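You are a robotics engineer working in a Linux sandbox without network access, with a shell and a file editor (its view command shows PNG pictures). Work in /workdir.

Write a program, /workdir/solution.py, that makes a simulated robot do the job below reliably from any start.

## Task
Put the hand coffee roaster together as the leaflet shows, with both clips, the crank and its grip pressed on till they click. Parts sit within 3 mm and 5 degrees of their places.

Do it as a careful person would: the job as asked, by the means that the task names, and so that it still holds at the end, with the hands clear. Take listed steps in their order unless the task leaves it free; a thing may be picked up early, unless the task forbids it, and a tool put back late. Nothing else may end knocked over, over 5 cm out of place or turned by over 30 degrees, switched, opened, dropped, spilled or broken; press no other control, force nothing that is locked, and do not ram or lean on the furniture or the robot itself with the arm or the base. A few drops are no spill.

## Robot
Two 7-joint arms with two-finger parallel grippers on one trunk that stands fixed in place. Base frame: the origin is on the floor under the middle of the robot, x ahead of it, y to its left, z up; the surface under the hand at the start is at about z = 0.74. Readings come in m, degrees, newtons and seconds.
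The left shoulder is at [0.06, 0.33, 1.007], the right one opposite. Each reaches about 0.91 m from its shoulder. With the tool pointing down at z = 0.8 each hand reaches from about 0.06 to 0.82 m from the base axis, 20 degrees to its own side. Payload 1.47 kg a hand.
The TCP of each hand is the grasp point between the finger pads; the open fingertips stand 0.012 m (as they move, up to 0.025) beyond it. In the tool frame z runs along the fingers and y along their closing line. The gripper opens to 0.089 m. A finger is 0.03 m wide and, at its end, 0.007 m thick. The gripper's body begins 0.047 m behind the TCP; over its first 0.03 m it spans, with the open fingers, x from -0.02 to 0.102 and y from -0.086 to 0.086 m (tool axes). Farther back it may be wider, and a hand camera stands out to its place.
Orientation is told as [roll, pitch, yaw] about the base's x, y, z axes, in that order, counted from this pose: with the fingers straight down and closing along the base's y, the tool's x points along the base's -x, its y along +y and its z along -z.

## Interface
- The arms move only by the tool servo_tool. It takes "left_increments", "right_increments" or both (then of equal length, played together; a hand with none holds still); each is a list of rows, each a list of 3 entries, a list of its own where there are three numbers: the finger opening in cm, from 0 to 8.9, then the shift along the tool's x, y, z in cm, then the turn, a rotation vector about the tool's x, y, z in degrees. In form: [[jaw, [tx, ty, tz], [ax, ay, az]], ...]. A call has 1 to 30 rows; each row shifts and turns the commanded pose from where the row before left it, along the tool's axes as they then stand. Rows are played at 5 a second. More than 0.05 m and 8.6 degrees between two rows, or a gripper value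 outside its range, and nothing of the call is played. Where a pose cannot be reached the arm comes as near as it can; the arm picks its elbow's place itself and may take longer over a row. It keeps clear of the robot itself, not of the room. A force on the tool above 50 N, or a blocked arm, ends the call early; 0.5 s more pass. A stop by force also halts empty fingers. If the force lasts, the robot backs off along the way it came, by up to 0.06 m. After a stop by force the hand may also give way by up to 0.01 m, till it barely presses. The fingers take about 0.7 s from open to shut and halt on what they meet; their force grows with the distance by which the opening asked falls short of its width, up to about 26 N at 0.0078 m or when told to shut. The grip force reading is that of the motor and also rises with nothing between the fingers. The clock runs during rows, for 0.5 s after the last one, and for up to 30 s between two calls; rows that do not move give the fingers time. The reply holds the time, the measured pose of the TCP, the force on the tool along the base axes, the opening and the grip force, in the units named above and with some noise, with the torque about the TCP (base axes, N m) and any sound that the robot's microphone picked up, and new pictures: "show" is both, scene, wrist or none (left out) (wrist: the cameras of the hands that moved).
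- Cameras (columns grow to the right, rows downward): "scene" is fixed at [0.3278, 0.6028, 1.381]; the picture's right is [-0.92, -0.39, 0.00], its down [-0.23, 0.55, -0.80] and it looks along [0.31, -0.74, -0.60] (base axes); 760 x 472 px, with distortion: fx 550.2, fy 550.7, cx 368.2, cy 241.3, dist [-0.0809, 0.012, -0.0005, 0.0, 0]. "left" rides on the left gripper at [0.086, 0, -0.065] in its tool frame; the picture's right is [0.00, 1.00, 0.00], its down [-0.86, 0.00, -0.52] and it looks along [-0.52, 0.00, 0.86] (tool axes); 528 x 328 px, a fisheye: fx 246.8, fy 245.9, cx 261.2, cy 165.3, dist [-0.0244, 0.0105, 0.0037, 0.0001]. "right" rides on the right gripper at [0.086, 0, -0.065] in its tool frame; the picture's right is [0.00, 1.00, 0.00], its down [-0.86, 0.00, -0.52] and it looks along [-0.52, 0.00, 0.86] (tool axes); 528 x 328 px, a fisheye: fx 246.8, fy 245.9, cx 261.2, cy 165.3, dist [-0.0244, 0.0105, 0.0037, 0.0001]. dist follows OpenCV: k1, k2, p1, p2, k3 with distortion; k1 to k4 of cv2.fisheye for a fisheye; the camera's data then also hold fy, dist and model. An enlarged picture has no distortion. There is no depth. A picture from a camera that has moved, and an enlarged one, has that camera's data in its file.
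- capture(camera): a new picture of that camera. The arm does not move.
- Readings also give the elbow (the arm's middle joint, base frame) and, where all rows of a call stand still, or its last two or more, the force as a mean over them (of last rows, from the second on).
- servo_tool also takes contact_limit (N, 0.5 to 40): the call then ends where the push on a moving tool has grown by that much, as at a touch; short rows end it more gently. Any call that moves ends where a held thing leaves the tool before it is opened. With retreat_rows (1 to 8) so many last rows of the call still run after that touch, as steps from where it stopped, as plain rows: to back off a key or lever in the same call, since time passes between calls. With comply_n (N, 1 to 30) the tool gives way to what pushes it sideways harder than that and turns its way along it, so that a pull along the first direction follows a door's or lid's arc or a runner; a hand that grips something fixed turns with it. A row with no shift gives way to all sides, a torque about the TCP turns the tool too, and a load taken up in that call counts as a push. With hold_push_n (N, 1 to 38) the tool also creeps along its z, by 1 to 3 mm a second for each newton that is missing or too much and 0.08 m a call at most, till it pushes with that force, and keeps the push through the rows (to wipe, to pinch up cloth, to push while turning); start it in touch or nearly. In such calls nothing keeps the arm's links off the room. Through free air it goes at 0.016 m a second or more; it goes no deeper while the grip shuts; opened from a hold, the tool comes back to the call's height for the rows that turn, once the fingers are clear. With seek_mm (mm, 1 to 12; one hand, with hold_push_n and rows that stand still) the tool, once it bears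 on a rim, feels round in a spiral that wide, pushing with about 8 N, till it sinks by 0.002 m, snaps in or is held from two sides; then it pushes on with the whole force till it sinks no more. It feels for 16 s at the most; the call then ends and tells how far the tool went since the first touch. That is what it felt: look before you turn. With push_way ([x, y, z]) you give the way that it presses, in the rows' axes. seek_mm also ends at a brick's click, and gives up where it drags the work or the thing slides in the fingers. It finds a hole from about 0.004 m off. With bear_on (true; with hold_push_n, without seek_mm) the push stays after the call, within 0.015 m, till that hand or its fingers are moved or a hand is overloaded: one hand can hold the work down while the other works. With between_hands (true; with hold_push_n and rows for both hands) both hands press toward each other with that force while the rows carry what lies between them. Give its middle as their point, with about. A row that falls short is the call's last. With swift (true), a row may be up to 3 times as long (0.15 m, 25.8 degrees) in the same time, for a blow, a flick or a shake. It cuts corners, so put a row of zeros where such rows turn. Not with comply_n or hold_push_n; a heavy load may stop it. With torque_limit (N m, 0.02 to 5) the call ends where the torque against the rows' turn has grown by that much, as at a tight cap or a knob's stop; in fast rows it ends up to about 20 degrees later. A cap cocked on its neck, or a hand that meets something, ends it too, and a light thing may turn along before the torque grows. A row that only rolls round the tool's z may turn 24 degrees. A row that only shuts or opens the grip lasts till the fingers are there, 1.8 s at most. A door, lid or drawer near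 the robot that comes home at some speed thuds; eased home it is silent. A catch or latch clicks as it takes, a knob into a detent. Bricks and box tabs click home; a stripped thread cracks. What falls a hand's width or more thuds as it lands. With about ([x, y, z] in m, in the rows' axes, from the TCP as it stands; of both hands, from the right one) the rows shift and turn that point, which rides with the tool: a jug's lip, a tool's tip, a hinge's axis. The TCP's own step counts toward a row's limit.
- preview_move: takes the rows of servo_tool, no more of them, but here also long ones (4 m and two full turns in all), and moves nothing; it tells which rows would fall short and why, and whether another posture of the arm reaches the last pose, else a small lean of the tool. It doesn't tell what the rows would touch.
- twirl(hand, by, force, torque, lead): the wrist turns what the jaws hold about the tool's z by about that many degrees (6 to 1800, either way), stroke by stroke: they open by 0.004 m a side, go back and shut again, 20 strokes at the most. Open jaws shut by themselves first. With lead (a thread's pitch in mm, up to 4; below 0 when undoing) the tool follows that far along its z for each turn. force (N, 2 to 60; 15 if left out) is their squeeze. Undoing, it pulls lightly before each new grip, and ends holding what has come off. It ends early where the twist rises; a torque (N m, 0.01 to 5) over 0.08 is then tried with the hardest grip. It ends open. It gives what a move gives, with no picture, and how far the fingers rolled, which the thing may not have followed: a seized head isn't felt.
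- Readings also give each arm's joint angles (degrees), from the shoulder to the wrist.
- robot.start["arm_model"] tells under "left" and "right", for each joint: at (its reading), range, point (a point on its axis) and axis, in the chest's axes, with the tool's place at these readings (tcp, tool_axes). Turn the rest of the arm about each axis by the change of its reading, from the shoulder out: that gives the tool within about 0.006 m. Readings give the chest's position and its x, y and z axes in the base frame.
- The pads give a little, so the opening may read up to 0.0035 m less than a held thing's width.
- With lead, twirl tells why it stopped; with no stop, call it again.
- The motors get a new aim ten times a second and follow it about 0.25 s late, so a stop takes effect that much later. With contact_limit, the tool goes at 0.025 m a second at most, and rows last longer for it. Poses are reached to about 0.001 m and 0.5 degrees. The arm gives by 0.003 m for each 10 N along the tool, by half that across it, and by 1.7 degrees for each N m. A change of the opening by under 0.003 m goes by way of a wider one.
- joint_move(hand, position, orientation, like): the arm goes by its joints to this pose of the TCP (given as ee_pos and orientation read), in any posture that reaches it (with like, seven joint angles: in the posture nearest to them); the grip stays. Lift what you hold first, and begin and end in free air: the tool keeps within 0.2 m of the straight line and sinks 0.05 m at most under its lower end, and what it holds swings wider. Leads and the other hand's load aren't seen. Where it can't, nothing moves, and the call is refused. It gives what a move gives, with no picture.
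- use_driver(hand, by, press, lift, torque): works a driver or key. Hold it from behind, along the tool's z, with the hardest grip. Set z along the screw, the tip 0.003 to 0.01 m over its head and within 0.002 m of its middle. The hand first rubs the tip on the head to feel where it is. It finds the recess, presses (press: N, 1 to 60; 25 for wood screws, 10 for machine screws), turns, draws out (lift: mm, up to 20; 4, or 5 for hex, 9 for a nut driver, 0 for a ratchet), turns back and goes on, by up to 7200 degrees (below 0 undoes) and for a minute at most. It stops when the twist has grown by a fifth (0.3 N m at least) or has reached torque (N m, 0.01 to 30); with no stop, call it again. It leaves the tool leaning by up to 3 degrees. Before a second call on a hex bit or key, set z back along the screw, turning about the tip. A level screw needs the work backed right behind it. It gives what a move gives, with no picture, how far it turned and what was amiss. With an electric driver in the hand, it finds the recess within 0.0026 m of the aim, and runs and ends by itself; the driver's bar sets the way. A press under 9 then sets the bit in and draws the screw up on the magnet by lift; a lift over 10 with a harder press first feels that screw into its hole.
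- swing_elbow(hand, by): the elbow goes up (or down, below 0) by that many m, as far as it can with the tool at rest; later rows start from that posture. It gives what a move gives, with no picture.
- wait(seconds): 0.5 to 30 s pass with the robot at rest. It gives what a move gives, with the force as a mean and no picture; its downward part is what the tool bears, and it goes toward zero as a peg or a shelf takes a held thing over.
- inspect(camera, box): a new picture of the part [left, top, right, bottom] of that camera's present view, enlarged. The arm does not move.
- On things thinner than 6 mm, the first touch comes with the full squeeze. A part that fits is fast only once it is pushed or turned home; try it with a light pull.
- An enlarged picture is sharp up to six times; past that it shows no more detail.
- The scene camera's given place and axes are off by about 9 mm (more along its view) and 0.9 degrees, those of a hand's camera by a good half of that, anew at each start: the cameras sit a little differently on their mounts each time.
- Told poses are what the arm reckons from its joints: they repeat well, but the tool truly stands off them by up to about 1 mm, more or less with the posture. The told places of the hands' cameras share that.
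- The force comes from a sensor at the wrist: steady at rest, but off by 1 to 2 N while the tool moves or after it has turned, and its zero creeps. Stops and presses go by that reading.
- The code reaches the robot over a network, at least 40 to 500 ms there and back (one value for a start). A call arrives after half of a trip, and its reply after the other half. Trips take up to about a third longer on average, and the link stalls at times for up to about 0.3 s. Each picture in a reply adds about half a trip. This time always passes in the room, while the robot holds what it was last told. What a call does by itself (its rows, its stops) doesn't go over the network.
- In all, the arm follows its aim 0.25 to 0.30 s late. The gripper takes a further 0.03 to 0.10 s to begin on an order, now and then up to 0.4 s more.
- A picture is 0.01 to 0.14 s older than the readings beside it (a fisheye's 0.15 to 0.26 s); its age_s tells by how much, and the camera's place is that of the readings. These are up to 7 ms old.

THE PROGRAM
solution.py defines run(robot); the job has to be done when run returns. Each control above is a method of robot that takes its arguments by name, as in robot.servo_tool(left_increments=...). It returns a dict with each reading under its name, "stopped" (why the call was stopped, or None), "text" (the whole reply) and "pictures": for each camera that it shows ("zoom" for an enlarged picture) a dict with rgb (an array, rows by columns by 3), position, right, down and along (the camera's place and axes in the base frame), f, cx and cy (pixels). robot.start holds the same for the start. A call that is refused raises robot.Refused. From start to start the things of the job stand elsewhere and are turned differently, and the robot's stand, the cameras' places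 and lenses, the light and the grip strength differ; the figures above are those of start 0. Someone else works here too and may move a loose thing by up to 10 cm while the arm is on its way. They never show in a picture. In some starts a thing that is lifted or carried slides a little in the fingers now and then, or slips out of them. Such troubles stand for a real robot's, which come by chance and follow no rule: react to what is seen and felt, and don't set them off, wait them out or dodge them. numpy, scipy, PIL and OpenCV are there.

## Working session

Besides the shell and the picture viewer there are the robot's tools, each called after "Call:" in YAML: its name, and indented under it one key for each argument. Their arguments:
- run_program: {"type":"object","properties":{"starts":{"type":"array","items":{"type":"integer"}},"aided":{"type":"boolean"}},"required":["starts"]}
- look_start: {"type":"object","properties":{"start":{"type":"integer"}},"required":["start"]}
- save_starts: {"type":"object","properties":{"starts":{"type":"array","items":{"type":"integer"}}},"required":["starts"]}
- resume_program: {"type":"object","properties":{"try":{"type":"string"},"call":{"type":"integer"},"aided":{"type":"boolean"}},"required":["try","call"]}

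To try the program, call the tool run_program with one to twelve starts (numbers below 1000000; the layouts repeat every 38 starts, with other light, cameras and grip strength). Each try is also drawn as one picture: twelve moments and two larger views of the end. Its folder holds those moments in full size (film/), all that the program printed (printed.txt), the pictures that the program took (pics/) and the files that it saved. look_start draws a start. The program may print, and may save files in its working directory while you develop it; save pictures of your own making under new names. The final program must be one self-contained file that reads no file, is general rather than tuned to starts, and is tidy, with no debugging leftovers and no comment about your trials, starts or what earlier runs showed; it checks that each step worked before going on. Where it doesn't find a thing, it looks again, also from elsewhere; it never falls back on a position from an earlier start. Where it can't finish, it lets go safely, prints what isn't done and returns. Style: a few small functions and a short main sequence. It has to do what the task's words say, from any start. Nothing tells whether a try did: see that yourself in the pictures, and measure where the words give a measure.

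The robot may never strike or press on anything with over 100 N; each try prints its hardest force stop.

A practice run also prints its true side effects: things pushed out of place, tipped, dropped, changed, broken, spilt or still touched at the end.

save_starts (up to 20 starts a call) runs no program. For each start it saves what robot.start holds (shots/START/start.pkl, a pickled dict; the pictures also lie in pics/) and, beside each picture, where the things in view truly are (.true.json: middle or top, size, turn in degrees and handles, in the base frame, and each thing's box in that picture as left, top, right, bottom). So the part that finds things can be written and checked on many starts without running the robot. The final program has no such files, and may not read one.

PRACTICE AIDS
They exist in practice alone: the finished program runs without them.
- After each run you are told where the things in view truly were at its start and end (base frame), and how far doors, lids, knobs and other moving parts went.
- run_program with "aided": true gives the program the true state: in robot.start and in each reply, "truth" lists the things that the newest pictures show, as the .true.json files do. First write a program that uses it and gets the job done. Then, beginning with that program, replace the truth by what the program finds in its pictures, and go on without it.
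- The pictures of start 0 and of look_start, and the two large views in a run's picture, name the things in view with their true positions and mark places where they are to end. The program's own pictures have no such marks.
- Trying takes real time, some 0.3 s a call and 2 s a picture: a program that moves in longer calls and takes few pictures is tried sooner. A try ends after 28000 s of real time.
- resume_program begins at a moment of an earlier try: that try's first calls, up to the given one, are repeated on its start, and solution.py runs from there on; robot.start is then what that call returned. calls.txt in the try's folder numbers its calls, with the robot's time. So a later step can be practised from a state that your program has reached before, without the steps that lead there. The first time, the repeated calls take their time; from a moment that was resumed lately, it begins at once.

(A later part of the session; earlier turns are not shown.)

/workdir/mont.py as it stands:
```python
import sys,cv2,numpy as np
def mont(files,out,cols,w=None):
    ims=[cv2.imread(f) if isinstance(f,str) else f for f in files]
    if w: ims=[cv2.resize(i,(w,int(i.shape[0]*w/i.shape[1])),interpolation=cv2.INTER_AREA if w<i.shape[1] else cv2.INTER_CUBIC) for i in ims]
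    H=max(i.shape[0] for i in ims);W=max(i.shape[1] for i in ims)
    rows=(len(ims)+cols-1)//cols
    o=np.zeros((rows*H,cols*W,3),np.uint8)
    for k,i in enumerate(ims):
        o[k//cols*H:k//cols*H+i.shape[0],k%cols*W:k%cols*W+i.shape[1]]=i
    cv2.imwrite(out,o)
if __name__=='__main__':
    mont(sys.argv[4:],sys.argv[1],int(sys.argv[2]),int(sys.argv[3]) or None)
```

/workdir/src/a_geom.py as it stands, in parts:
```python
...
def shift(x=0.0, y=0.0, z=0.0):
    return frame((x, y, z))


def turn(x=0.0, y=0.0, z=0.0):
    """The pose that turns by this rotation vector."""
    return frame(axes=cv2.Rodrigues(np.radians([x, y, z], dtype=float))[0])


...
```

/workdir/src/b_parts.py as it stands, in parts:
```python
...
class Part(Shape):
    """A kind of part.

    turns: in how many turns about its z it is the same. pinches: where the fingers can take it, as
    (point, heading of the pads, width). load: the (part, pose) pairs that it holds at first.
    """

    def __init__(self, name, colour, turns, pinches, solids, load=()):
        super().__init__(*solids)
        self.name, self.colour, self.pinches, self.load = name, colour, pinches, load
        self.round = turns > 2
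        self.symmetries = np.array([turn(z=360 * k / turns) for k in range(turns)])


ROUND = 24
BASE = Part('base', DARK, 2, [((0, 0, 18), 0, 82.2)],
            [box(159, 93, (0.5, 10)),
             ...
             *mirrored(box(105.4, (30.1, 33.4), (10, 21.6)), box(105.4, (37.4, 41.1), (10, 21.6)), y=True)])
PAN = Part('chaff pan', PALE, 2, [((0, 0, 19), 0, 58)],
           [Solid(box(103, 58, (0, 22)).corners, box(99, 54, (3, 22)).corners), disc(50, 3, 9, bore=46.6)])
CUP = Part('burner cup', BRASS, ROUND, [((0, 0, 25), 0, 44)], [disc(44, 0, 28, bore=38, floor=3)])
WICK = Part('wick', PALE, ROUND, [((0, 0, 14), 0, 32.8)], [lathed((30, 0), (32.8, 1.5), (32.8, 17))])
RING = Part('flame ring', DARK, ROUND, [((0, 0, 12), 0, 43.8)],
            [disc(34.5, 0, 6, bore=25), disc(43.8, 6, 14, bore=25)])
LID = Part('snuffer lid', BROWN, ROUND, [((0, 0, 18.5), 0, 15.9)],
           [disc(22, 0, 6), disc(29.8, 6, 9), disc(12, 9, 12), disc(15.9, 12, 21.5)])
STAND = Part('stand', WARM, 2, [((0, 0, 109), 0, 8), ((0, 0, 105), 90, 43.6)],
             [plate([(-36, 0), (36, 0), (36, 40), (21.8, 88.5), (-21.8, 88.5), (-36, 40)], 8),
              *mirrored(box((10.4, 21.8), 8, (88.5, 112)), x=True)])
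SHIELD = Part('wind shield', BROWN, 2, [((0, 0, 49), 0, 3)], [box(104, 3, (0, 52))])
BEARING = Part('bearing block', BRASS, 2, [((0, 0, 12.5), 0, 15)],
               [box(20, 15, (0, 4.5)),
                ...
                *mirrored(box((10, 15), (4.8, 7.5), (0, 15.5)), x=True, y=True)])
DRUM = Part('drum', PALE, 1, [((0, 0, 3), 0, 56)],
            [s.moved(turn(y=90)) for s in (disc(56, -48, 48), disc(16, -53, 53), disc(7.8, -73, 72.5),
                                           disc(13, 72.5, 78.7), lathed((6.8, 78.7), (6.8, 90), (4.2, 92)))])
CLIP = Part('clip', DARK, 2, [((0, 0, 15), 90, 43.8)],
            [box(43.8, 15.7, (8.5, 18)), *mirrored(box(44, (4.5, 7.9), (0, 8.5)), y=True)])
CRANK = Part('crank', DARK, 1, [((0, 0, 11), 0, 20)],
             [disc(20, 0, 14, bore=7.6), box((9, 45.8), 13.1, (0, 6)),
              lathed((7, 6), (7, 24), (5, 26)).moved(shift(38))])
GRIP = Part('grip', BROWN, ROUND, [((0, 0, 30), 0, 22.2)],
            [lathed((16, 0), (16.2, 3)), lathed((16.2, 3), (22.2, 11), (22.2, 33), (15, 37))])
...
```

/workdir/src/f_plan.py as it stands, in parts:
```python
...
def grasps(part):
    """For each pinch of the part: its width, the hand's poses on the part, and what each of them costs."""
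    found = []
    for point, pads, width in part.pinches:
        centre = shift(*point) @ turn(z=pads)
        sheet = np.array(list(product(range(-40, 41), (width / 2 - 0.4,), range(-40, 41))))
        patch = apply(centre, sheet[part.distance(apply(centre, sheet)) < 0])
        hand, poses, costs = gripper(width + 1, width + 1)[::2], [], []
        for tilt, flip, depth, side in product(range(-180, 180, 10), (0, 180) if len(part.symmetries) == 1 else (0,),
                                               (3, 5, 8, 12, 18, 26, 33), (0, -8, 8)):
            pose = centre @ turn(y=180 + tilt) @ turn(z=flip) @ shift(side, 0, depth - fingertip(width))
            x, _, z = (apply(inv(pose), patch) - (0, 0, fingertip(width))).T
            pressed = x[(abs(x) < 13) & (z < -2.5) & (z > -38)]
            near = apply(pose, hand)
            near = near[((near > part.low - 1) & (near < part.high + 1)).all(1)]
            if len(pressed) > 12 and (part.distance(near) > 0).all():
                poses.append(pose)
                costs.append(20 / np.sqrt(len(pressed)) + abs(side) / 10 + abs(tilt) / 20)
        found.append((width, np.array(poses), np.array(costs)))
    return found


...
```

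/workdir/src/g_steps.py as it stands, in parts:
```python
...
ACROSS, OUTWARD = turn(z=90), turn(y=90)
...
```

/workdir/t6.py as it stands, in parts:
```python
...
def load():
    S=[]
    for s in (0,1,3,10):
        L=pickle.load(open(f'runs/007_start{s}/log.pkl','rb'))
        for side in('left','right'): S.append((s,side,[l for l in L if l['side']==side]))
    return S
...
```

```bash
cd /workdir; cat src/g_steps.py src/h_main.py; cat dev2.py t14.py
```

```text
# ---------------------------------------------------------------- getting to know the table

def calibrate_on_fingers(hand):
    """Finds how the camera sits on its mount from the look of the fingers; gives what was matched."""
    views = []
    for opening, radius in ((40, 30), (WIDE, 56)):
        hand.set_opening(opening)
        views.append(hand.look(apply(hand.pose, (0, 0, fingertip(opening) - 14)), radius))
    camera, shots = views[0].camera, [(view, *view.edges(view.fingers)) for view in views]
    rough = best_trial(shots, camera, (12, 12, 9, 0, 0, 0), (1.2, 1.2, 3))
    x, _ = fit_edges(shots, lambda x, _: rough @ camera @ nudge(x) @ inv(camera), (3, 3, 3, 0.4, 0.4, 0.4),
                     (8, 6, 4, 3, 2, 1.5, 1.5))
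    motion = rough @ camera @ nudge(x) @ inv(camera)
    hand.correction = inv(camera) @ inv(motion) @ camera @ hand.correction
    hand.matches = [(view, points[::4], view.pixels(apply(motion, points[::4]))) for view, points, _ in shots]


def calibrate_on_base(bench, hand):
    """Refines the camera's mount, and the base's pose, from views of the base's four sides."""
    base, views, matches = bench.base, [], []
    eyes = apply(base.pose, [(0, -135, 225), (110, 0, 225), (0, 135, 225), (-110, 0, 225)])
    poses = [pose for pose in (vantage(hand, eye, base.middle) for eye in eyes) if pose is not None]
    poses.sort(key=lambda pose: hand.posture(pose)[2], reverse=bool(hand.posture(hand.pose)[2] > 0))
    for pose in poses:
        travel(bench, hand, pose)
        views.append(view := hand.look(base.middle, 105))
        motion, support = register([view], [base], bench.things, (7, 7, 0, 0, 0, 2), (3, 3, 3, 0.5, 0.5, 1))
        points = view.edges([base], bench.things)[0][::8]
        if support > 0.35:
            matches.append((view, points, view.pixels(apply(motion, points))))
    if len(matches) < 3:
        raise Trouble('the base is not where it was')

    def misses(x):
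        errors = [x / (5, 5, 5, 0.6, 0.6, 0.6, 5, 5, 0.5, 3)]
        for seen, pose in ((hand.matches, np.eye(4)), (matches, base.pose @ shift(*x[6:9]) @ turn(z=x[9]) @ inv(base.pose))):
            for view, points, pixels in seen:
                view.correct(hand.correction @ nudge(x[:6]))
                errors.append((view.pixels(apply(pose, points)) - pixels).ravel() * 2 / np.sqrt(len(points)))
        return np.concatenate(errors)

    x = least_squares(misses, np.zeros(10), loss='soft_l1', f_scale=0.3).x
    hand.correction, base.pose = hand.correction @ nudge(x[:6]), level(base.pose @ shift(*x[6:9]) @ turn(z=x[9]))
    return views


def overlook(bench, hand, x, y, spin):
    """A wide view of the table about this point."""
    pose = hand.spun(shift(x, y, 1050) @ DOWN, spin)
    for _ in range(2):
        pose = hand.spun(shift(*(x, y) + 70 * pose[:2, 0], 1050) @ DOWN, spin)
    while np.isinf(hand.strain(pose)):
        pose = hand.spun(shift(*pose[:2, 3] + 20 * unit((400, 200 * hand.sign) - pose[:2, 3]), 1050) @ DOWN, spin)
    travel(bench, hand, pose)
    return hand.look(apply(pose, (-70, 0, 310)), 185)


def survey(bench, spin=160):
    views = []
    for hand in bench.hands:
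        park(bench, bench.other(hand))
        views += [overlook(bench, hand, x, y * hand.sign, -spin * hand.sign)
                  for x, y in ((430, 280), (660, 280), (660, 80), (430, 80))]
    return views


def take_stock(bench):
    """Finds all parts of the kit, looking again from other sides while one is missing."""
    views, missing = [], list(KIT)
    for spin in (160, 90, -90):
        views += survey(bench, spin)
        for part in list(missing):
            holder = Thing(part, np.eye(4))
            things = [holder, *[Thing(held, pose, holder) for held, pose in part.load]]
            motion = find(views, things, bench.things)
            if motion is not None:
                bench.things += things
                bench.carry(holder, motion)
                missing.remove(part)
        if not missing:
            bench.base, bench.ground = bench.things[0], surroundings(views, bench.things)
            return
    raise Trouble('not found: ' + ', '.join(part.name for part in missing))


def confirm(bench, view, thing):
    """Corrects the pose of a thing on the table from a close view."""
    twist = 0 if thing.shape.round else 170 / thing.shape.radius
    motion, support = register([view], [thing], bench.things, (8, 8, 0, 0, 0, twist), (2, 2, 0.3, 0, 0, twist / 2))
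    if support < 0.35:
        raise Trouble(f'the {thing.shape.name} is not where it was')
    bench.carry(thing, motion)


# ---------------------------------------------------------------- handling

def close_on(hand, pose, width):
    """Comes down to the pose and shuts the fingers on what is this wide."""
    hand.move(shift(z=22) @ pose, pace=25, rests=0)
    if not hand.move(pose, pace=5, contact_limit=5):
        raise Trouble('the fingers met something on the way down')
    hand.move(pose)
    hand.set_opening(0)
    if not width - 4 < hand.gap < width + 2.5 or hand.gap < 1:
        raise Trouble(f'the fingers hold {hand.gap:.0f} mm instead of {width:.0f} mm')


def let_go(hand, width, back):
    hand.held = None
    hand.set_opening(width + SLACK)
    hand.move(back @ hand.pose, pace=20, rests=2)


def pick_up(bench, thing, chosen):
    hand, grasp = chosen.hand, inv(chosen.pick) @ thing.pose
    park(bench, bench.other(hand))
    hand.opening = min(chosen.width + SLACK, WIDE)
    travel(bench, hand, shift(z=HOVER) @ chosen.pick)
    confirm(bench, hand.look(thing.middle, thing.shape.radius + 15), thing)
    close_on(hand, thing.pose @ inv(grasp), chosen.width)
    missed = offset(inv(hand.pose) @ thing.pose @ inv(grasp))
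    hand.held, hand.grasp, thing.holder = thing, shift(missed[0], 0, missed[2]) @ grasp, None
    hand.move(shift(z=HOVER) @ hand.pose, pace=14, rests=0)
    check_hold(hand)


def check_grasp(bench, hand, view):
    """Corrects where the held thing sits in the fingers."""
    thing = hand.held
    thing.pose = view.tool @ hand.grasp
    motion, support = register([view], [thing], [], (3, 0, 5, 0, 6, 0), (0.5, 0.3, 1, 0.3, 1, 0.4),
                               pivot=view.tool @ shift(z=fingertip(hand.gap) - 6))
    thing.pose = motion @ thing.pose
    hand.grasp = inv(view.tool) @ thing.pose


def put_down(bench, thing, spot):
    """Moves the thing to this pose on the table; tells whether there was a way to."""
    chosen = plan(bench, bench.hands, thing, spot)
    if chosen is None:
        return False
    hand = chosen.hand
    pick_up(bench, thing, chosen)
    travel(bench, hand, shift(z=HOVER) @ chosen.place)
    hand.move(shift(z=10) @ chosen.place, pace=15, rests=0)
    hand.move(shift(z=-2) @ chosen.place, pace=2, contact_limit=4)
    thing.pose = level(hand.pose @ hand.grasp)
    let_go(hand, chosen.width, shift(z=HOVER))
    return True


def set_up_base(bench):
    """Calibrates both cameras, and sets the base down with its crank end towards the right hand."""
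    base = bench.base
    near, far = sorted(bench.hands, key=lambda hand: -hand.sign * base.middle[1])
    park(bench, far)
    views = calibrate_on_base(bench, near)
    base.pose = max((base.pose @ symmetry for symmetry in BASE.symmetries), key=lambda pose: has_label(views, pose))
    spots = np.array([base.pose, *[shift(x, y, TABLE) @ turn(z=yaw) for x, y, yaw in
                                   product(range(390, 561, 10), range(-100, 101, 10), (-90, -100, -110))]])
    astray = norm((spots[:, :2, 3] - (470, 0)) / 90, axis=1) + angle(spots[:, :3, 0], np.array([-0.17, -0.98, 0])) / 25
    costs = astray ** 2 + 100 / (open_spots(bench, base, spots) + 1)
    if costs[0] > costs.min() + 1.5 and not put_down(bench, base, spots[costs.argmin()]):
        raise Trouble('no way to turn the base')
    park(bench, near)
    calibrate_on_base(bench, far)


# ---------------------------------------------------------------- the leaflet's steps

@dataclass
class Step:
    """A part, its seat on the base, the kind of part that takes it, and how deep it goes in along its own z.

    A part with a drop is let go that far above its seat; one with a press is pushed home with that force.
    """
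    part: Part
    seat: np.ndarray
    taker: Part
    entry: float
    drop: float = 0.0
    press: float = 0.0


ACROSS, OUTWARD = turn(z=90), turn(y=90)
LEAFLET = [Step(PAN, shift(z=10), BASE, 18),
           Step(CUP, shift(z=13), PAN, 7),
           Step(WICK, shift(z=16), CUP, 8, drop=17),
           Step(RING, shift(z=35), CUP, 6),
           Step(LID, shift(z=43), RING, 6),
           *[Step(STAND, shift(x, 0, 10) @ ACROSS, BASE, 18) for x in (-62, 62)],
           *[Step(SHIELD, shift(0, y, 10), BASE, 18) for y in (35.4, -35.4)],
           *[Step(BEARING, shift(x, 0, 98.5) @ ACROSS, STAND, 23.5) for x in (-62, 62)],
           Step(DRUM, shift(z=107), BEARING, 19),
           *[Step(CLIP, shift(x, 0, 113.5) @ ACROSS, STAND, 8.5, press=30) for x in (-62, 62)],
           Step(CRANK, shift(78.7, 0, 107) @ OUTWARD, DRUM, 13.3, press=30),
           Step(GRIP, shift(85, 0, 69) @ OUTWARD, CRANK, 20, press=30)]


def measure_seat(bench, view, step):
    """The seat's pose: first from the whole roaster, then from the parts that take this one."""
    roaster = bench.family(bench.base)
    motion, support = register([view], roaster, bench.things, (4, 4, 0, 0, 0, 1.5), (2, 2, 0.7, 0, 0, 1))
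    if support < 0.3:
        raise Trouble('the roaster is not where it was')
    bench.carry(bench.base, motion)
    seat = bench.base.pose @ step.seat
    takers = [t for t in roaster if t.shape is step.taker and t.shape.distance(apply(inv(t.pose), seat[None, :3, 3])) < 60]
    if step.taker is not BASE:
        motion, support = register([view], takers, bench.things, (1.5, 1.5, 0, 0, 0, 0), (0.6, 0.6, 0.2, 0.2, 0.2, 0.4))
        seat = motion @ seat
    return seat


def insert(hand, goal, way, step):
    """Brings the hand along the way to the goal, feeling for the opening if the part does not go in."""
    def left():
        return (goal - hand.pose)[:3, 3] @ way

    mouth = shift(*-way * (step.entry + 4)) @ goal
    hand.move(mouth, pace=15, rests=2)
    hand.move(mouth, shift(*way * (0 if step.drop else 2.5)) @ goal, pace=2.5, contact_limit=4)
    if left() > 2.5 and not step.press or left() > step.entry - 2:
        hand.play([], rests=10, hold_push_n=10, seek_mm=3, push_way=(way @ hand.pose[:3, :3]).tolist())
    if step.press:
        hand.move(shift(*way * (left() + 14)) @ hand.pose, pace=1.5, contact_limit=step.press)
    check_hold(hand)
    if left() > 2.5:
        raise Trouble(f'the {step.part.name} stops {left():.0f} mm short of its seat')


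def steady_drum(bench, hand):
    """Takes hold of the drum from above, with the camera away from the crank."""
    drum = next(thing for thing in bench.things if thing.shape is DRUM)
    pose = drum.pose @ shift(-20, 0, fingertip(56) - 12) @ DOWN
    hand.opening = 56 + SLACK
    travel(bench, hand, shift(z=HOVER) @ pose)
    close_on(hand, pose, 56)


def fit_part(bench, step):
    lift = shift(z=step.drop)
    target = bench.base.pose @ step.seat @ lift
    way = -target[:3, 2]
    sideways, back = abs(way[2]) < 0.5, shift(*-way * (step.entry + 25))
    hands = bench.hands[1:] if sideways else bench.hands
    thing = min((t for t in bench.things if t.shape is step.part and t.holder is not bench.base), key=lambda t: t.middle[0])
    chosen = plan(bench, hands, thing, target, hover=back)
    if chosen is None:
        for yaw in range(0, 360, 45):
            spots = np.array([shift(x, y, TABLE) @ turn(z=yaw) for x in range(340, 621, 20) for y in range(-260, 1, 20)])
            spot = spots[open_spots(bench, thing, spots).argmax()]
            was, thing.pose = thing.pose, spot
            onward, thing.pose = plan(bench, hands, thing, target, hover=back), was
            if onward and put_down(bench, thing, spot):
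                break
        chosen = plan(bench, hands, thing, target, hover=back)
    if chosen is None:
        raise Trouble(f'no way to take the {step.part.name} to its seat')
    hand = chosen.hand
    place = inv(target) @ chosen.place @ inv(chosen.pick) @ thing.pose
    pick_up(bench, thing, chosen)
    if sideways:
        travel(bench, hand, shift(*-way * 60) @ back @ chosen.place)
        steady_drum(bench, bench.other(hand))
        hand.move(back @ chosen.place, rests=2)
    else:
        travel(bench, hand, back @ chosen.place)
    view = hand.look((thing.middle + target[:3, 3]) / 2, 95)
    check_grasp(bench, hand, view)
    seat = measure_seat(bench, view, step)
    insert(hand, seat @ lift @ place @ inv(hand.grasp), way, step)
    thing.pose, thing.holder = bench.base.pose @ step.seat, bench.base
    let_go(hand, chosen.width, shift(*-way * HOVER))
    if sideways:
        let_go(bench.other(hand), 56, shift(z=HOVER))
    view = hand.look(thing.middle, thing.shape.radius + 20)
    motion, support = register([view], [thing], bench.things, (4, 4, 0, 0, 0, 0), (2, 2, 0.5, 1, 1, 1))
    print(f'{step.part.name}: {(motion @ thing.pose - thing.pose)[:3, 3].round(1)} {support:.2f}')


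def run(robot):
    bench = Bench(robot)
    try:
        for hand in bench.hands:
            hand.unfold(hand.spun(shift(340, 390 * hand.sign, 1000) @ DOWN, -120 * hand.sign))
            calibrate_on_fingers(hand)
        take_stock(bench)
        set_up_base(bench)
        for step in LEAFLET:
            fit_part(bench, step)
    except Trouble as trouble:
        print('Not done:', trouble)
import pickle,glob,time,json,os
for f in sorted(glob.glob('/workdir/src/[a-h]_*.py')): exec(compile(open(f).read(),f,'exec'))
from mont import mont
np.set_printoptions(precision=2,suppress=True,linewidth=170)
def draw(view,things,others=(),s=1,gamma=.7,color=(0,0,255),im=None):
    if im is None: im=cv2.resize((255*(view.picture['rgb'][...,::-1]/255.)**gamma).astype(np.uint8),None,fx=s,fy=s,interpolation=cv2.INTER_CUBIC)
    if things:
        p,t=view.edges(things,others)
        for u in (view.pixels(p)+.5)*s-.5: cv2.circle(im,tuple(int(round(a*16)) for a in u),10,color,-1,cv2.LINE_AA,4)
    return im
NAMES={'base':BASE,'pan':PAN,'cup':CUP,'wick':WICK,'flame':RING,'lid':LID,'stand':STAND,'shield':SHIELD,'bearing':BEARING,'steel drum':DRUM,'keeper clip':CLIP,'roaster crank':CRANK}
def as_thing(t):
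    k=[k for k in NAMES if k in t['name']]
    if not k or 'mill' in t['name']: return None
    p=NAMES[k[0]];c=1000*np.array(t['centre']);return Thing(p,shift(c[0],c[1],740+{STAND:6,SHIELD:6,DRUM:33}.get(p,0))@turn(z=t['yaw']+90*(p is DRUM))@shift(-p.middle[0]))
def truth(s):
    out={}
    for f in glob.glob(f'/workdir/shots/{s}/pics/*.true.json'):
        for t in json.load(open(f))['things']:
            if as_thing(t): out[(t['name'],tuple(t['centre']))]=as_thing(t)
    return list(out.values())
def tiles(j,s):
    g,C=pickle.load(open('/workdir/fing2.pkl','rb'));L=pickle.load(open(f'/workdir/runs/007_start{s}/log.pkl','rb'))
    return [View(l['pic'],1000*l['gap'],nudge(C[2*j+(l['side']=='right')])) for l in L if l['name']=='tile']
from dev2 import *
import sys
class R: pass
def bench_from_truth(s):
    r=R();r.start=pickle.load(open(f'shots/{s}/start.pkl','rb'));b=Bench(r);T=truth(s)
    base=[t for t in T if t.shape is BASE][0];b.things=[base]+[t for t in T if t is not base];b.base=base
    foot=max(790,max(t.corners[:,0].max() for t in T if abs(t.middle[1]+100)<230)+12)
    sl=1.8*(XS-foot+5)
    for x,y,_ in (t.middle for t in T if t.corners[:,0].max()>foot-5): sl[abs(YS-y)<45]=0
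    b.ground=(TABLE+np.maximum(1.5,sl)).astype(np.float32);return b
for s in map(int,sys.argv[1:]):
    b=bench_from_truth(s);base=b.base;t0=time.time()
    spots = np.array([base.pose, *[shift(x, y, TABLE) @ turn(z=yaw) for x, y, yaw in product(range(390, 561, 10), range(-100, 101, 10), (-90, -100, -110))]])
    astray = norm((spots[:, :2, 3] - (470, 0)) / 90, axis=1) + angle(spots[:, :3, 0], np.array([-0.17, -0.98, 0])) / 25
    room=open_spots(b, base, spots);costs = astray ** 2 + 100 / (room + 1);k=costs.argmin() if costs[0]>costs.min()+1.5 else 0
    out=[f'{s}: base {base.pose[:2,3].round()} {heading(base.pose):.0f} room {room[0]:.0f}'+(f' -> {spots[k,:2,3].round()} {heading(spots[k]):.0f} room {room[k]:.0f} {plan(b,b.hands,base,spots[k]) is not None}' if k else '')+'\n   ']
    base.pose=spots[k]
    for st in LEAFLET:
        c=[t for t in b.things if t.shape is st.part and t.holder is not base]
        if not c: out.append(st.part.name[-5:]+'?');b.things.append(Thing(st.part,base.pose@st.seat,base));continue
        th=min(c,key=lambda t:t.middle[0]);target=base.pose@st.seat@shift(z=st.drop);way=-target[:3,2]
        p=plan(b,b.hands[1:] if abs(way[2])<.5 else b.hands,th,target,hover=shift(*-way*(st.entry+25)))
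        if p is None: out.append(st.part.name[-5:].upper()+'!!%s'%th.pose[:2,3].round())
        else:
            g=inv(th.pose)@p.pick;tip=apply(g,(0,0,fingertip(p.width)));out.append('%s %s%.0f/%.0f'%(st.part.name[-5:],p.hand.side[0],angle(g[:3,2],np.array([0,0,-1]))*np.sign(g[2,0]),st.part.high[2]-tip[2])+('e' if p.width==43.6 else ''))
        th.pose,th.holder=base.pose@st.seat,base
    print(*out,round(time.time()-t0),flush=True)
```

View /workdir/start0/pics/000_scene.png

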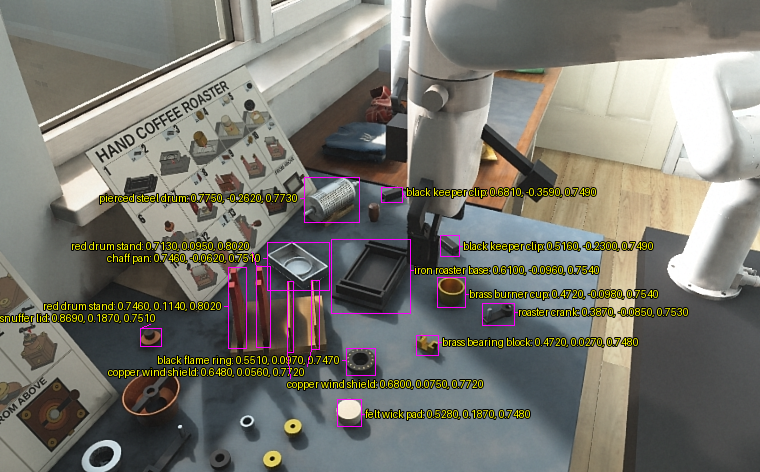

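```bash
cd /workdir; ls; ls runs v | head -120; python3 - <<'E'
import json,glob
for f in glob.glob('/workdir/shots/0/pics/*scene*.true.json'):
    d=json.load(open(f))
    for t in d['things']: print({k:v for k,v in t.items() if k!='box'})
E
```

```text
base1.pkl
cal1.pkl
dev.py
dev2.py
fing.pkl
fing2.pkl
lib0.py
mont.py
o1.txt
o2.txt
old
pics
prog.py
runs
shots
solution.py
src
start0
t1.py
t10.py
t11.py
t12.py
t13.py
t14.py
t2.py
t3.py
t4.py
t5.py
t6.py
t7.py
t8.py
t9.py
v
runs:
002_start1
003_start1
004_start1
005_start1
006_start1
007_start0
007_start1
007_start10
007_start3

v:
a.png
b.png
{'name': 'iron roaster base', 'centre': [0.61, -0.096, 0.754], 'size': [0.16, 0.094, 0.028], 'yaw': 91.0, 'tilt': 0, 'foot_top_z': [0.74, 0.768]}
{'name': 'chaff pan', 'centre': [0.746, -0.062, 0.751], 'size': [0.103, 0.058, 0.022], 'yaw': -22.0, 'tilt': 0, 'foot_top_z': [0.74, 0.762]}
{'name': 'brass burner cup', 'centre': [0.472, -0.098, 0.754], 'size': [0.044, 0.044, 0.028], 'yaw': -12.0, 'tilt': 0, 'foot_top_z': [0.74, 0.768]}
{'name': 'felt wick pad', 'centre': [0.528, 0.187, 0.748], 'size': [0.033, 0.033, 0.017], 'yaw': 85.0, 'tilt': 0, 'foot_top_z': [0.74, 0.757]}
{'name': 'black flame ring', 'centre': [0.551, 0.097, 0.747], 'size': [0.044, 0.044, 0.014], 'yaw': 18.0, 'tilt': 0, 'foot_top_z': [0.74, 0.754]}
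{'name': 'snuffer lid', 'centre': [0.869, 0.187, 0.751], 'size': [0.03, 0.03, 0.022], 'yaw': 18.0, 'tilt': 0, 'foot_top_z': [0.74, 0.762]}
{'name': 'copper wind shield', 'centre': [0.648, 0.056, 0.772], 'size': [0.104, 0.003, 0.052], 'yaw': -59.0, 'tilt': 0, 'foot_top_z': [0.746, 0.798]}
{'name': 'red drum stand', 'centre': [0.713, 0.095, 0.802], 'size': [0.072, 0.008, 0.112], 'yaw': -59.0, 'tilt': 0, 'foot_top_z': [0.746, 0.858]}
{'name': 'brass bearing block', 'centre': [0.569, -0.345, 0.748], 'size': [0.03, 0.015, 0.016], 'yaw': -121.0, 'tilt': 0, 'foot_top_z': [0.74, 0.756]}
{'name': 'copper wind shield', 'centre': [0.68, 0.075, 0.772], 'size': [0.104, 0.003, 0.052], 'yaw': -59.0, 'tilt': 0, 'foot_top_z': [0.746, 0.798]}
{'name': 'red drum stand', 'centre': [0.746, 0.114, 0.802], 'size': [0.072, 0.008, 0.112], 'yaw': -59.0, 'tilt': 0, 'foot_top_z': [0.746, 0.858]}
{'name': 'brass bearing block', 'centre': [0.472, 0.027, 0.748], 'size': [0.03, 0.015, 0.016], 'yaw': 167.0, 'tilt': 0, 'foot_top_z': [0.74, 0.756]}
{'name': 'pierced steel drum', 'centre': [0.775, -0.262, 0.773], 'size': [0.056, 0.056, 0.165], 'yaw': 164.0, 'tilt': 90, 'foot_top_z': [0.742, 0.804]}
{'name': 'black keeper clip', 'centre': [0.516, -0.23, 0.749], 'size': [0.044, 0.016, 0.018], 'yaw': -34.0, 'tilt': 0, 'foot_top_z': [0.74, 0.758]}
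{'name': 'black keeper clip', 'centre': [0.681, -0.359, 0.749], 'size': [0.044, 0.016, 0.018], 'yaw': 55.0, 'tilt': 0, 'foot_top_z': [0.74, 0.758]}
{'name': 'roaster crank', 'centre': [0.387, -0.085, 0.753], 'size': [0.056, 0.02, 0.026], 'yaw': 52.0, 'tilt': 0, 'foot_top_z': [0.74, 0.766]}
```

```bash
cd /workdir; python3 - <<'E'
import re
def sub(f,a,b,n=1):
    s=open(f).read(); assert a in s,(f,a); open(f,'w').write(s.replace(a,b) if n==0 else s.replace(a,b,n))
f='src/b_parts.py'
sub(f,"(point, heading of the pads, width). load","(a pose whose y is the closing line, width). load")
sub(f,"ROUND = 24\n","ROUND, ACROSS, OUTWARD = 24, turn(z=90), turn(y=90)\n")
sub(f,"[((0, 0, 18), 0, 82.2)]","[(shift(z=18), 82.2)]")
sub(f,"[((0, 0, 19), 0, 58)]","[(shift(z=19), 58), (shift(50.5, 0, 19) @ ACROSS, 2)]")
sub(f,"[((0, 0, 25), 0, 44)]","[(shift(z=25), 44)]")
sub(f,"[((0, 0, 14), 0, 32.8)]","[(shift(z=14), 32.8)]")
sub(f,"[((0, 0, 12), 0, 43.8)]","[(shift(z=12), 43.8)]")
sub(f,"[((0, 0, 18.5), 0, 15.9)]","[(shift(z=18.5), 15.9)]")
sub(f,"[((0, 0, 109), 0, 8), ((0, 0, 105), 90, 43.6)]","[(shift(z=109), 8), (shift(z=105) @ ACROSS, 43.6)]")
sub(f,"[((0, 0, 49), 0, 3)]","[(shift(z=49), 3)]")
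sub(f,"[((0, 0, 12.5), 0, 15)]","[(shift(z=12.5), 15), (shift(z=12.5) @ ACROSS, 30)]")
sub(f,"[((0, 0, 3), 0, 56)]","[(turn(x=roll), 56) for roll in (0, -15, 15, -30, 30)]")
sub(f,"[((0, 0, 15), 90, 43.8)]","[(shift(z=15) @ ACROSS, 43.8), (shift(z=15), 15.7)]")
sub(f,"[((0, 0, 11), 0, 20)]","[(shift(z=11) @ turn(z=yaw), 20) for yaw in (0, -30, 30)]")
sub(f,"[((0, 0, 30), 0, 22.2)]","[(shift(z=30), 22.2)]")
sub('src/g_steps.py',"ACROSS, OUTWARD = turn(z=90), turn(y=90)\n","")
f='src/f_plan.py'
sub(f,"""    for point, pads, width in part.pinches:
        centre = shift(*point) @ turn(z=pads)
""","""    for rank, (centre, width) in enumerate(part.pinches):
""")
sub(f,"product(range(-180, 180, 10), (0, 180)","product(range(-60, 61, 10), (0, 180)")
sub(f,"(3, 5, 8, 12, 18, 26, 33), (0, -8, 8))","(3, 5, 7, 9, 12, 16, 22, 30), (0, -8, 8))")
sub(f,"pressed = x[(abs(x) < 13) & (z < -2.5) & (z > -38)]","pressed = -z[(abs(x) < 13) & (z < -2.5) & (z > -38)]")
sub(f,"if len(pressed) > 12 and","if len(pressed) > 12 and pressed.mean() > 3.5 and")
sub(f,"costs.append(20 / np.sqrt(len(pressed)) + abs(side) / 10 + abs(tilt) / 20)",
"""costs.append(20 / np.sqrt(len(pressed)) + 8 / (pressed.mean() - 2.5)
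                             + depth / 20 + abs(side) / 8 + abs(tilt) / 15 + np.sqrt(rank))""")
sub('t14.py',"('e' if p.width==43.6 else '')","('' if np.allclose(abs(g[:3,1]@st.part.pinches[0][0][:3,1]),1) else 'e')")
sub('t14.py',"costs.min()+1.5","costs.min()+3")
sub('t14.py',"range(390, 561, 10)","range(420, 561, 10)")
E
export OMP_NUM_THREADS=1 OPENBLAS_NUM_THREADS=1; (python3 t14.py 0 1 2 3 4 5 6 7 8 9 > o1.txt 2>&1 &  python3 t14.py 10 11 12 13 14 15 16 17 18 19 > o2.txt 2>&1; wait); cat o1.txt o2.txt
```

```text
0: base [610. -96.] 91 room 31 -> [560. -30.] -90 room 20 True
    f pan r10/6 r cup r-0/19 wick l-0/8e  ring l-0/7e r lid l40/2e stand l-0/33 stand l10/33 hield l10/8 hield l10/8 block r-0/12 block r-0/12 drum r-15/40e clip r-0/8 clip r-0/8 crank r40/12e grip? 9
1: base [529. -45.] 0 room 44 -> [490. -50.] -100 room 37 True
    f pan l10/6 r cup r-0/19e wick l-0/8e  ring r-0/7e r lid l-0/12e stand l10/24e stand l20/22e hield l-10/9 hield l10/8 block r-0/12 block r-0/12 drum r10/40 clip l-0/8 clip r-0/8 crank r40/14 grip? 6
2: base [633.  41.] 177 room 24 -> [560. -30.] -110 room 25 True
    f pan l30/2 r cup r-0/19e wick l-0/8e  ring l-0/7e r lid l-0/12 stand l-0/23e stand l10/23e hield l10/8 hield l10/8 block l-0/12 block r-0/12 drum r-15/43e clip l-0/8 clip r-0/8 crank r-10/21 grip? 7
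3: base [498.   5.] -177 room 18 -> [470.  20.] -90 room 23 True
    f pan l-0/8 r cup l-10/15e wick r-0/8e  ring r-0/7e r lid l-0/12e stand l-0/23e stand l-0/33 hield l10/8 hield l10/8 block l-20/8 block l-0/12 drum r-0/44 clip l-0/8 clip r-0/8 crank r-10/21 grip? 7
4: base [475. 122.] -180 room 23 -> [420. -70.] -90 room 26 True
    f pan r-0/8 r cup l-0/19e wick l-0/8e  ring l-0/7 r lid l-0/12e stand l10/24e stand l20/22e hield l10/8 hield l-10/10 block r-0/12 block l-0/12 drum r-0/44 clip r-0/8 CLIP!![779.  49.] crank r40/14e grip? 7
5: base [466. 103.] 60 room 33 -> [420.  50.] -100 room 37 True
    f pan l-0/8 r cup r-0/19e wick l-0/8e  ring l-0/7 r lid l-0/12e stand l10/24e stand l20/22e hield l10/8 hield l10/8 block l-0/12 block r-0/12 drum r-15/35e clip r-0/8 clip l-0/8 crank r10/20 grip? 6
6: base [ 538. -102.] -91 room 42
    f pan r-0/8 r cup r-0/19 wick r-0/8e  ring l20/5e r lid l-0/12e stand l10/33 stand l20/22e hield l10/8 hield l10/8 block l-0/12 block r-0/12 drum r0/44 clip l-0/8 clip r-0/8 crank r10/19e grip? 6
7: base [489.   1.] 15 room 23 -> [460. -10.] -100 room 44 True
    F PAN!![752. -12.] r cup r-0/19 wick l-0/8e  ring r-0/7 r lid l-0/12e stand l10/24e stand l20/22e hield l10/8 hield l10/8 block l-20/8 block r-0/12 drum r-15/40e clip r-0/8 clip r-0/8 CRANK!![ 448. -155.] grip? 6
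8: base [568. -36.] -78 room 36 -> [550.   0.] -100 room 37 True
    f pan l-0/8 r cup l-0/19e wick r-0/8e  ring l-0/7e r lid r-0/12e stand l-0/23e stand l-0/33 hield l10/10 hield l10/8 block l-0/12 block l-0/12 drum r-15/43e clip l-0/8 clip r-0/8 crank r10/20 grip? 6
9: base [538.  38.] -80 room 27
    f pan l-0/8 r cup l-0/19e wick l-0/8e  ring l-0/7e r lid l-10/10 stand l-0/23e stand l-0/33 hield l10/8 hield l10/8 block l-0/12 block l-0/12 drum r-0/44 clip l-0/8 clip r-0/8 crank r40/14e grip? 6
10: base [561. -66.] -96 room 19
    f pan r-0/8 r cup r-0/19e wick r-0/8e  ring r-0/7e R LID!![837. 206.] stand l-0/23e stand l-0/33 hield l10/10 hield l10/8 block r-0/12 block l-0/12 drum r-0/44 clip r-0/8 clip r-0/8 CRANK!![745.  27.] grip? 9
11: base [570.  44.] -89 room 23
    f pan l-0/8 r cup l-0/19e wick r-0/8e  ring l-0/7 r lid l-0/12e stand l-0/23e stand l-0/33 hield l10/8 hield l10/8 block l-0/12 block r-20/8 drum r-0/44 clip r-0/8 clip l20/9 crank r-10/21 grip? 6
12: base [578. -11.] -4 room 26 -> [550. -40.] -100 room 40 True
    f pan l10/6 r cup r-0/19e wick l-0/8e  ring l-0/7e r lid l-0/12e stand l-0/23e stand l10/23e hield l10/8 hield l10/8 block l-0/12 block r10/10 drum r-15/37e clip l-0/8 clip r-0/8 crank r-10/21 grip? 6
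13: base [390.  46.] 52 room 33 -> [440.  40.] -100 room 36 True
    f pan r-0/8 r cup l-0/19e wick l-0/8e  ring r-0/7e r lid l-0/12e stand l-0/23e stand l-0/33 hield l10/8 hield l10/8 block l-0/12 block l-0/12 drum r-0/44 clip r-0/8 clip r20/10 crank r20/17 grip? 6
14: base [548. -15.] -95 room 29
    f pan r-0/8 r cup r-0/19e wick l-0/8e  ring l-0/7e r lid l-0/12e stand l-0/23e stand l-0/33 hield l10/8 hield l10/10 block l-0/12 block r-0/12 drum r-15/43e clip l-0/8 clip r-0/8 CRANK!![ 697. -116.] grip? 6
15: base [ 544. -221.] -93 room 24 -> [460. -50.] -100 room 38 True
    f pan r-0/8 r cup l-0/19e wick r-0/8e  ring r-0/7e r lid l-0/12e stand l-0/23e stand l10/23e hield l10/8 hield l10/8 block l-0/12 block r-0/12 drum r-0/40 clip r-0/8 clip r-0/8 crank r10/20 grip? 7
16: base [495. -22.] -78 room 41
    f pan r-0/8 r cup l-0/19e wick r-0/8  ring r-0/7e r lid l-0/12e stand l-0/23e stand l-0/33 hield l10/8 hield l10/10 block l-0/12 block r-0/12 drum r20/39 clip l-0/8 CLIP!![735.  78.] CRANK!![758. -47.] grip? 6
17: base [ 593. -148.] 87 room 36 -> [ 560. -100.] -100 room 34 True
    f pan r-0/8 r cup r-0/19 wick l-0/8  ring r-0/7e r lid l-0/12e stand l10/33 stand l20/22e hield l10/8 hield l10/8 block r-10/10 block r-0/12 drum r-0/44 clip r-0/8 CLIP!![587.  36.] crank r10/20 grip? 6
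18: base [605.  43.] -88 room 26
    f pan l-0/8 r cup l-0/19e wick l-0/8e  ring r-0/7e r lid r-0/12e stand l-0/33 stand l20/22e hield l10/8 hield l-10/9 block l-0/12 block r-0/12 drum r-30/38e CLIP!![508.  72.] clip r-0/8 crank r10/21 grip? 6
19: base [544. -75.] -78 room 34 -> [530. -30.] -100 room 33 True
    f pan r-0/8 r cup r-0/19e wick l-0/8e  ring l-0/7 r lid r-0/12e stand l-0/33 stand l-0/33 hield l10/8 hield l10/8 block l-0/12 block r-0/12 drum r-15/43e clip l-0/8 clip r20/8 crank r10/20 grip? 6
```

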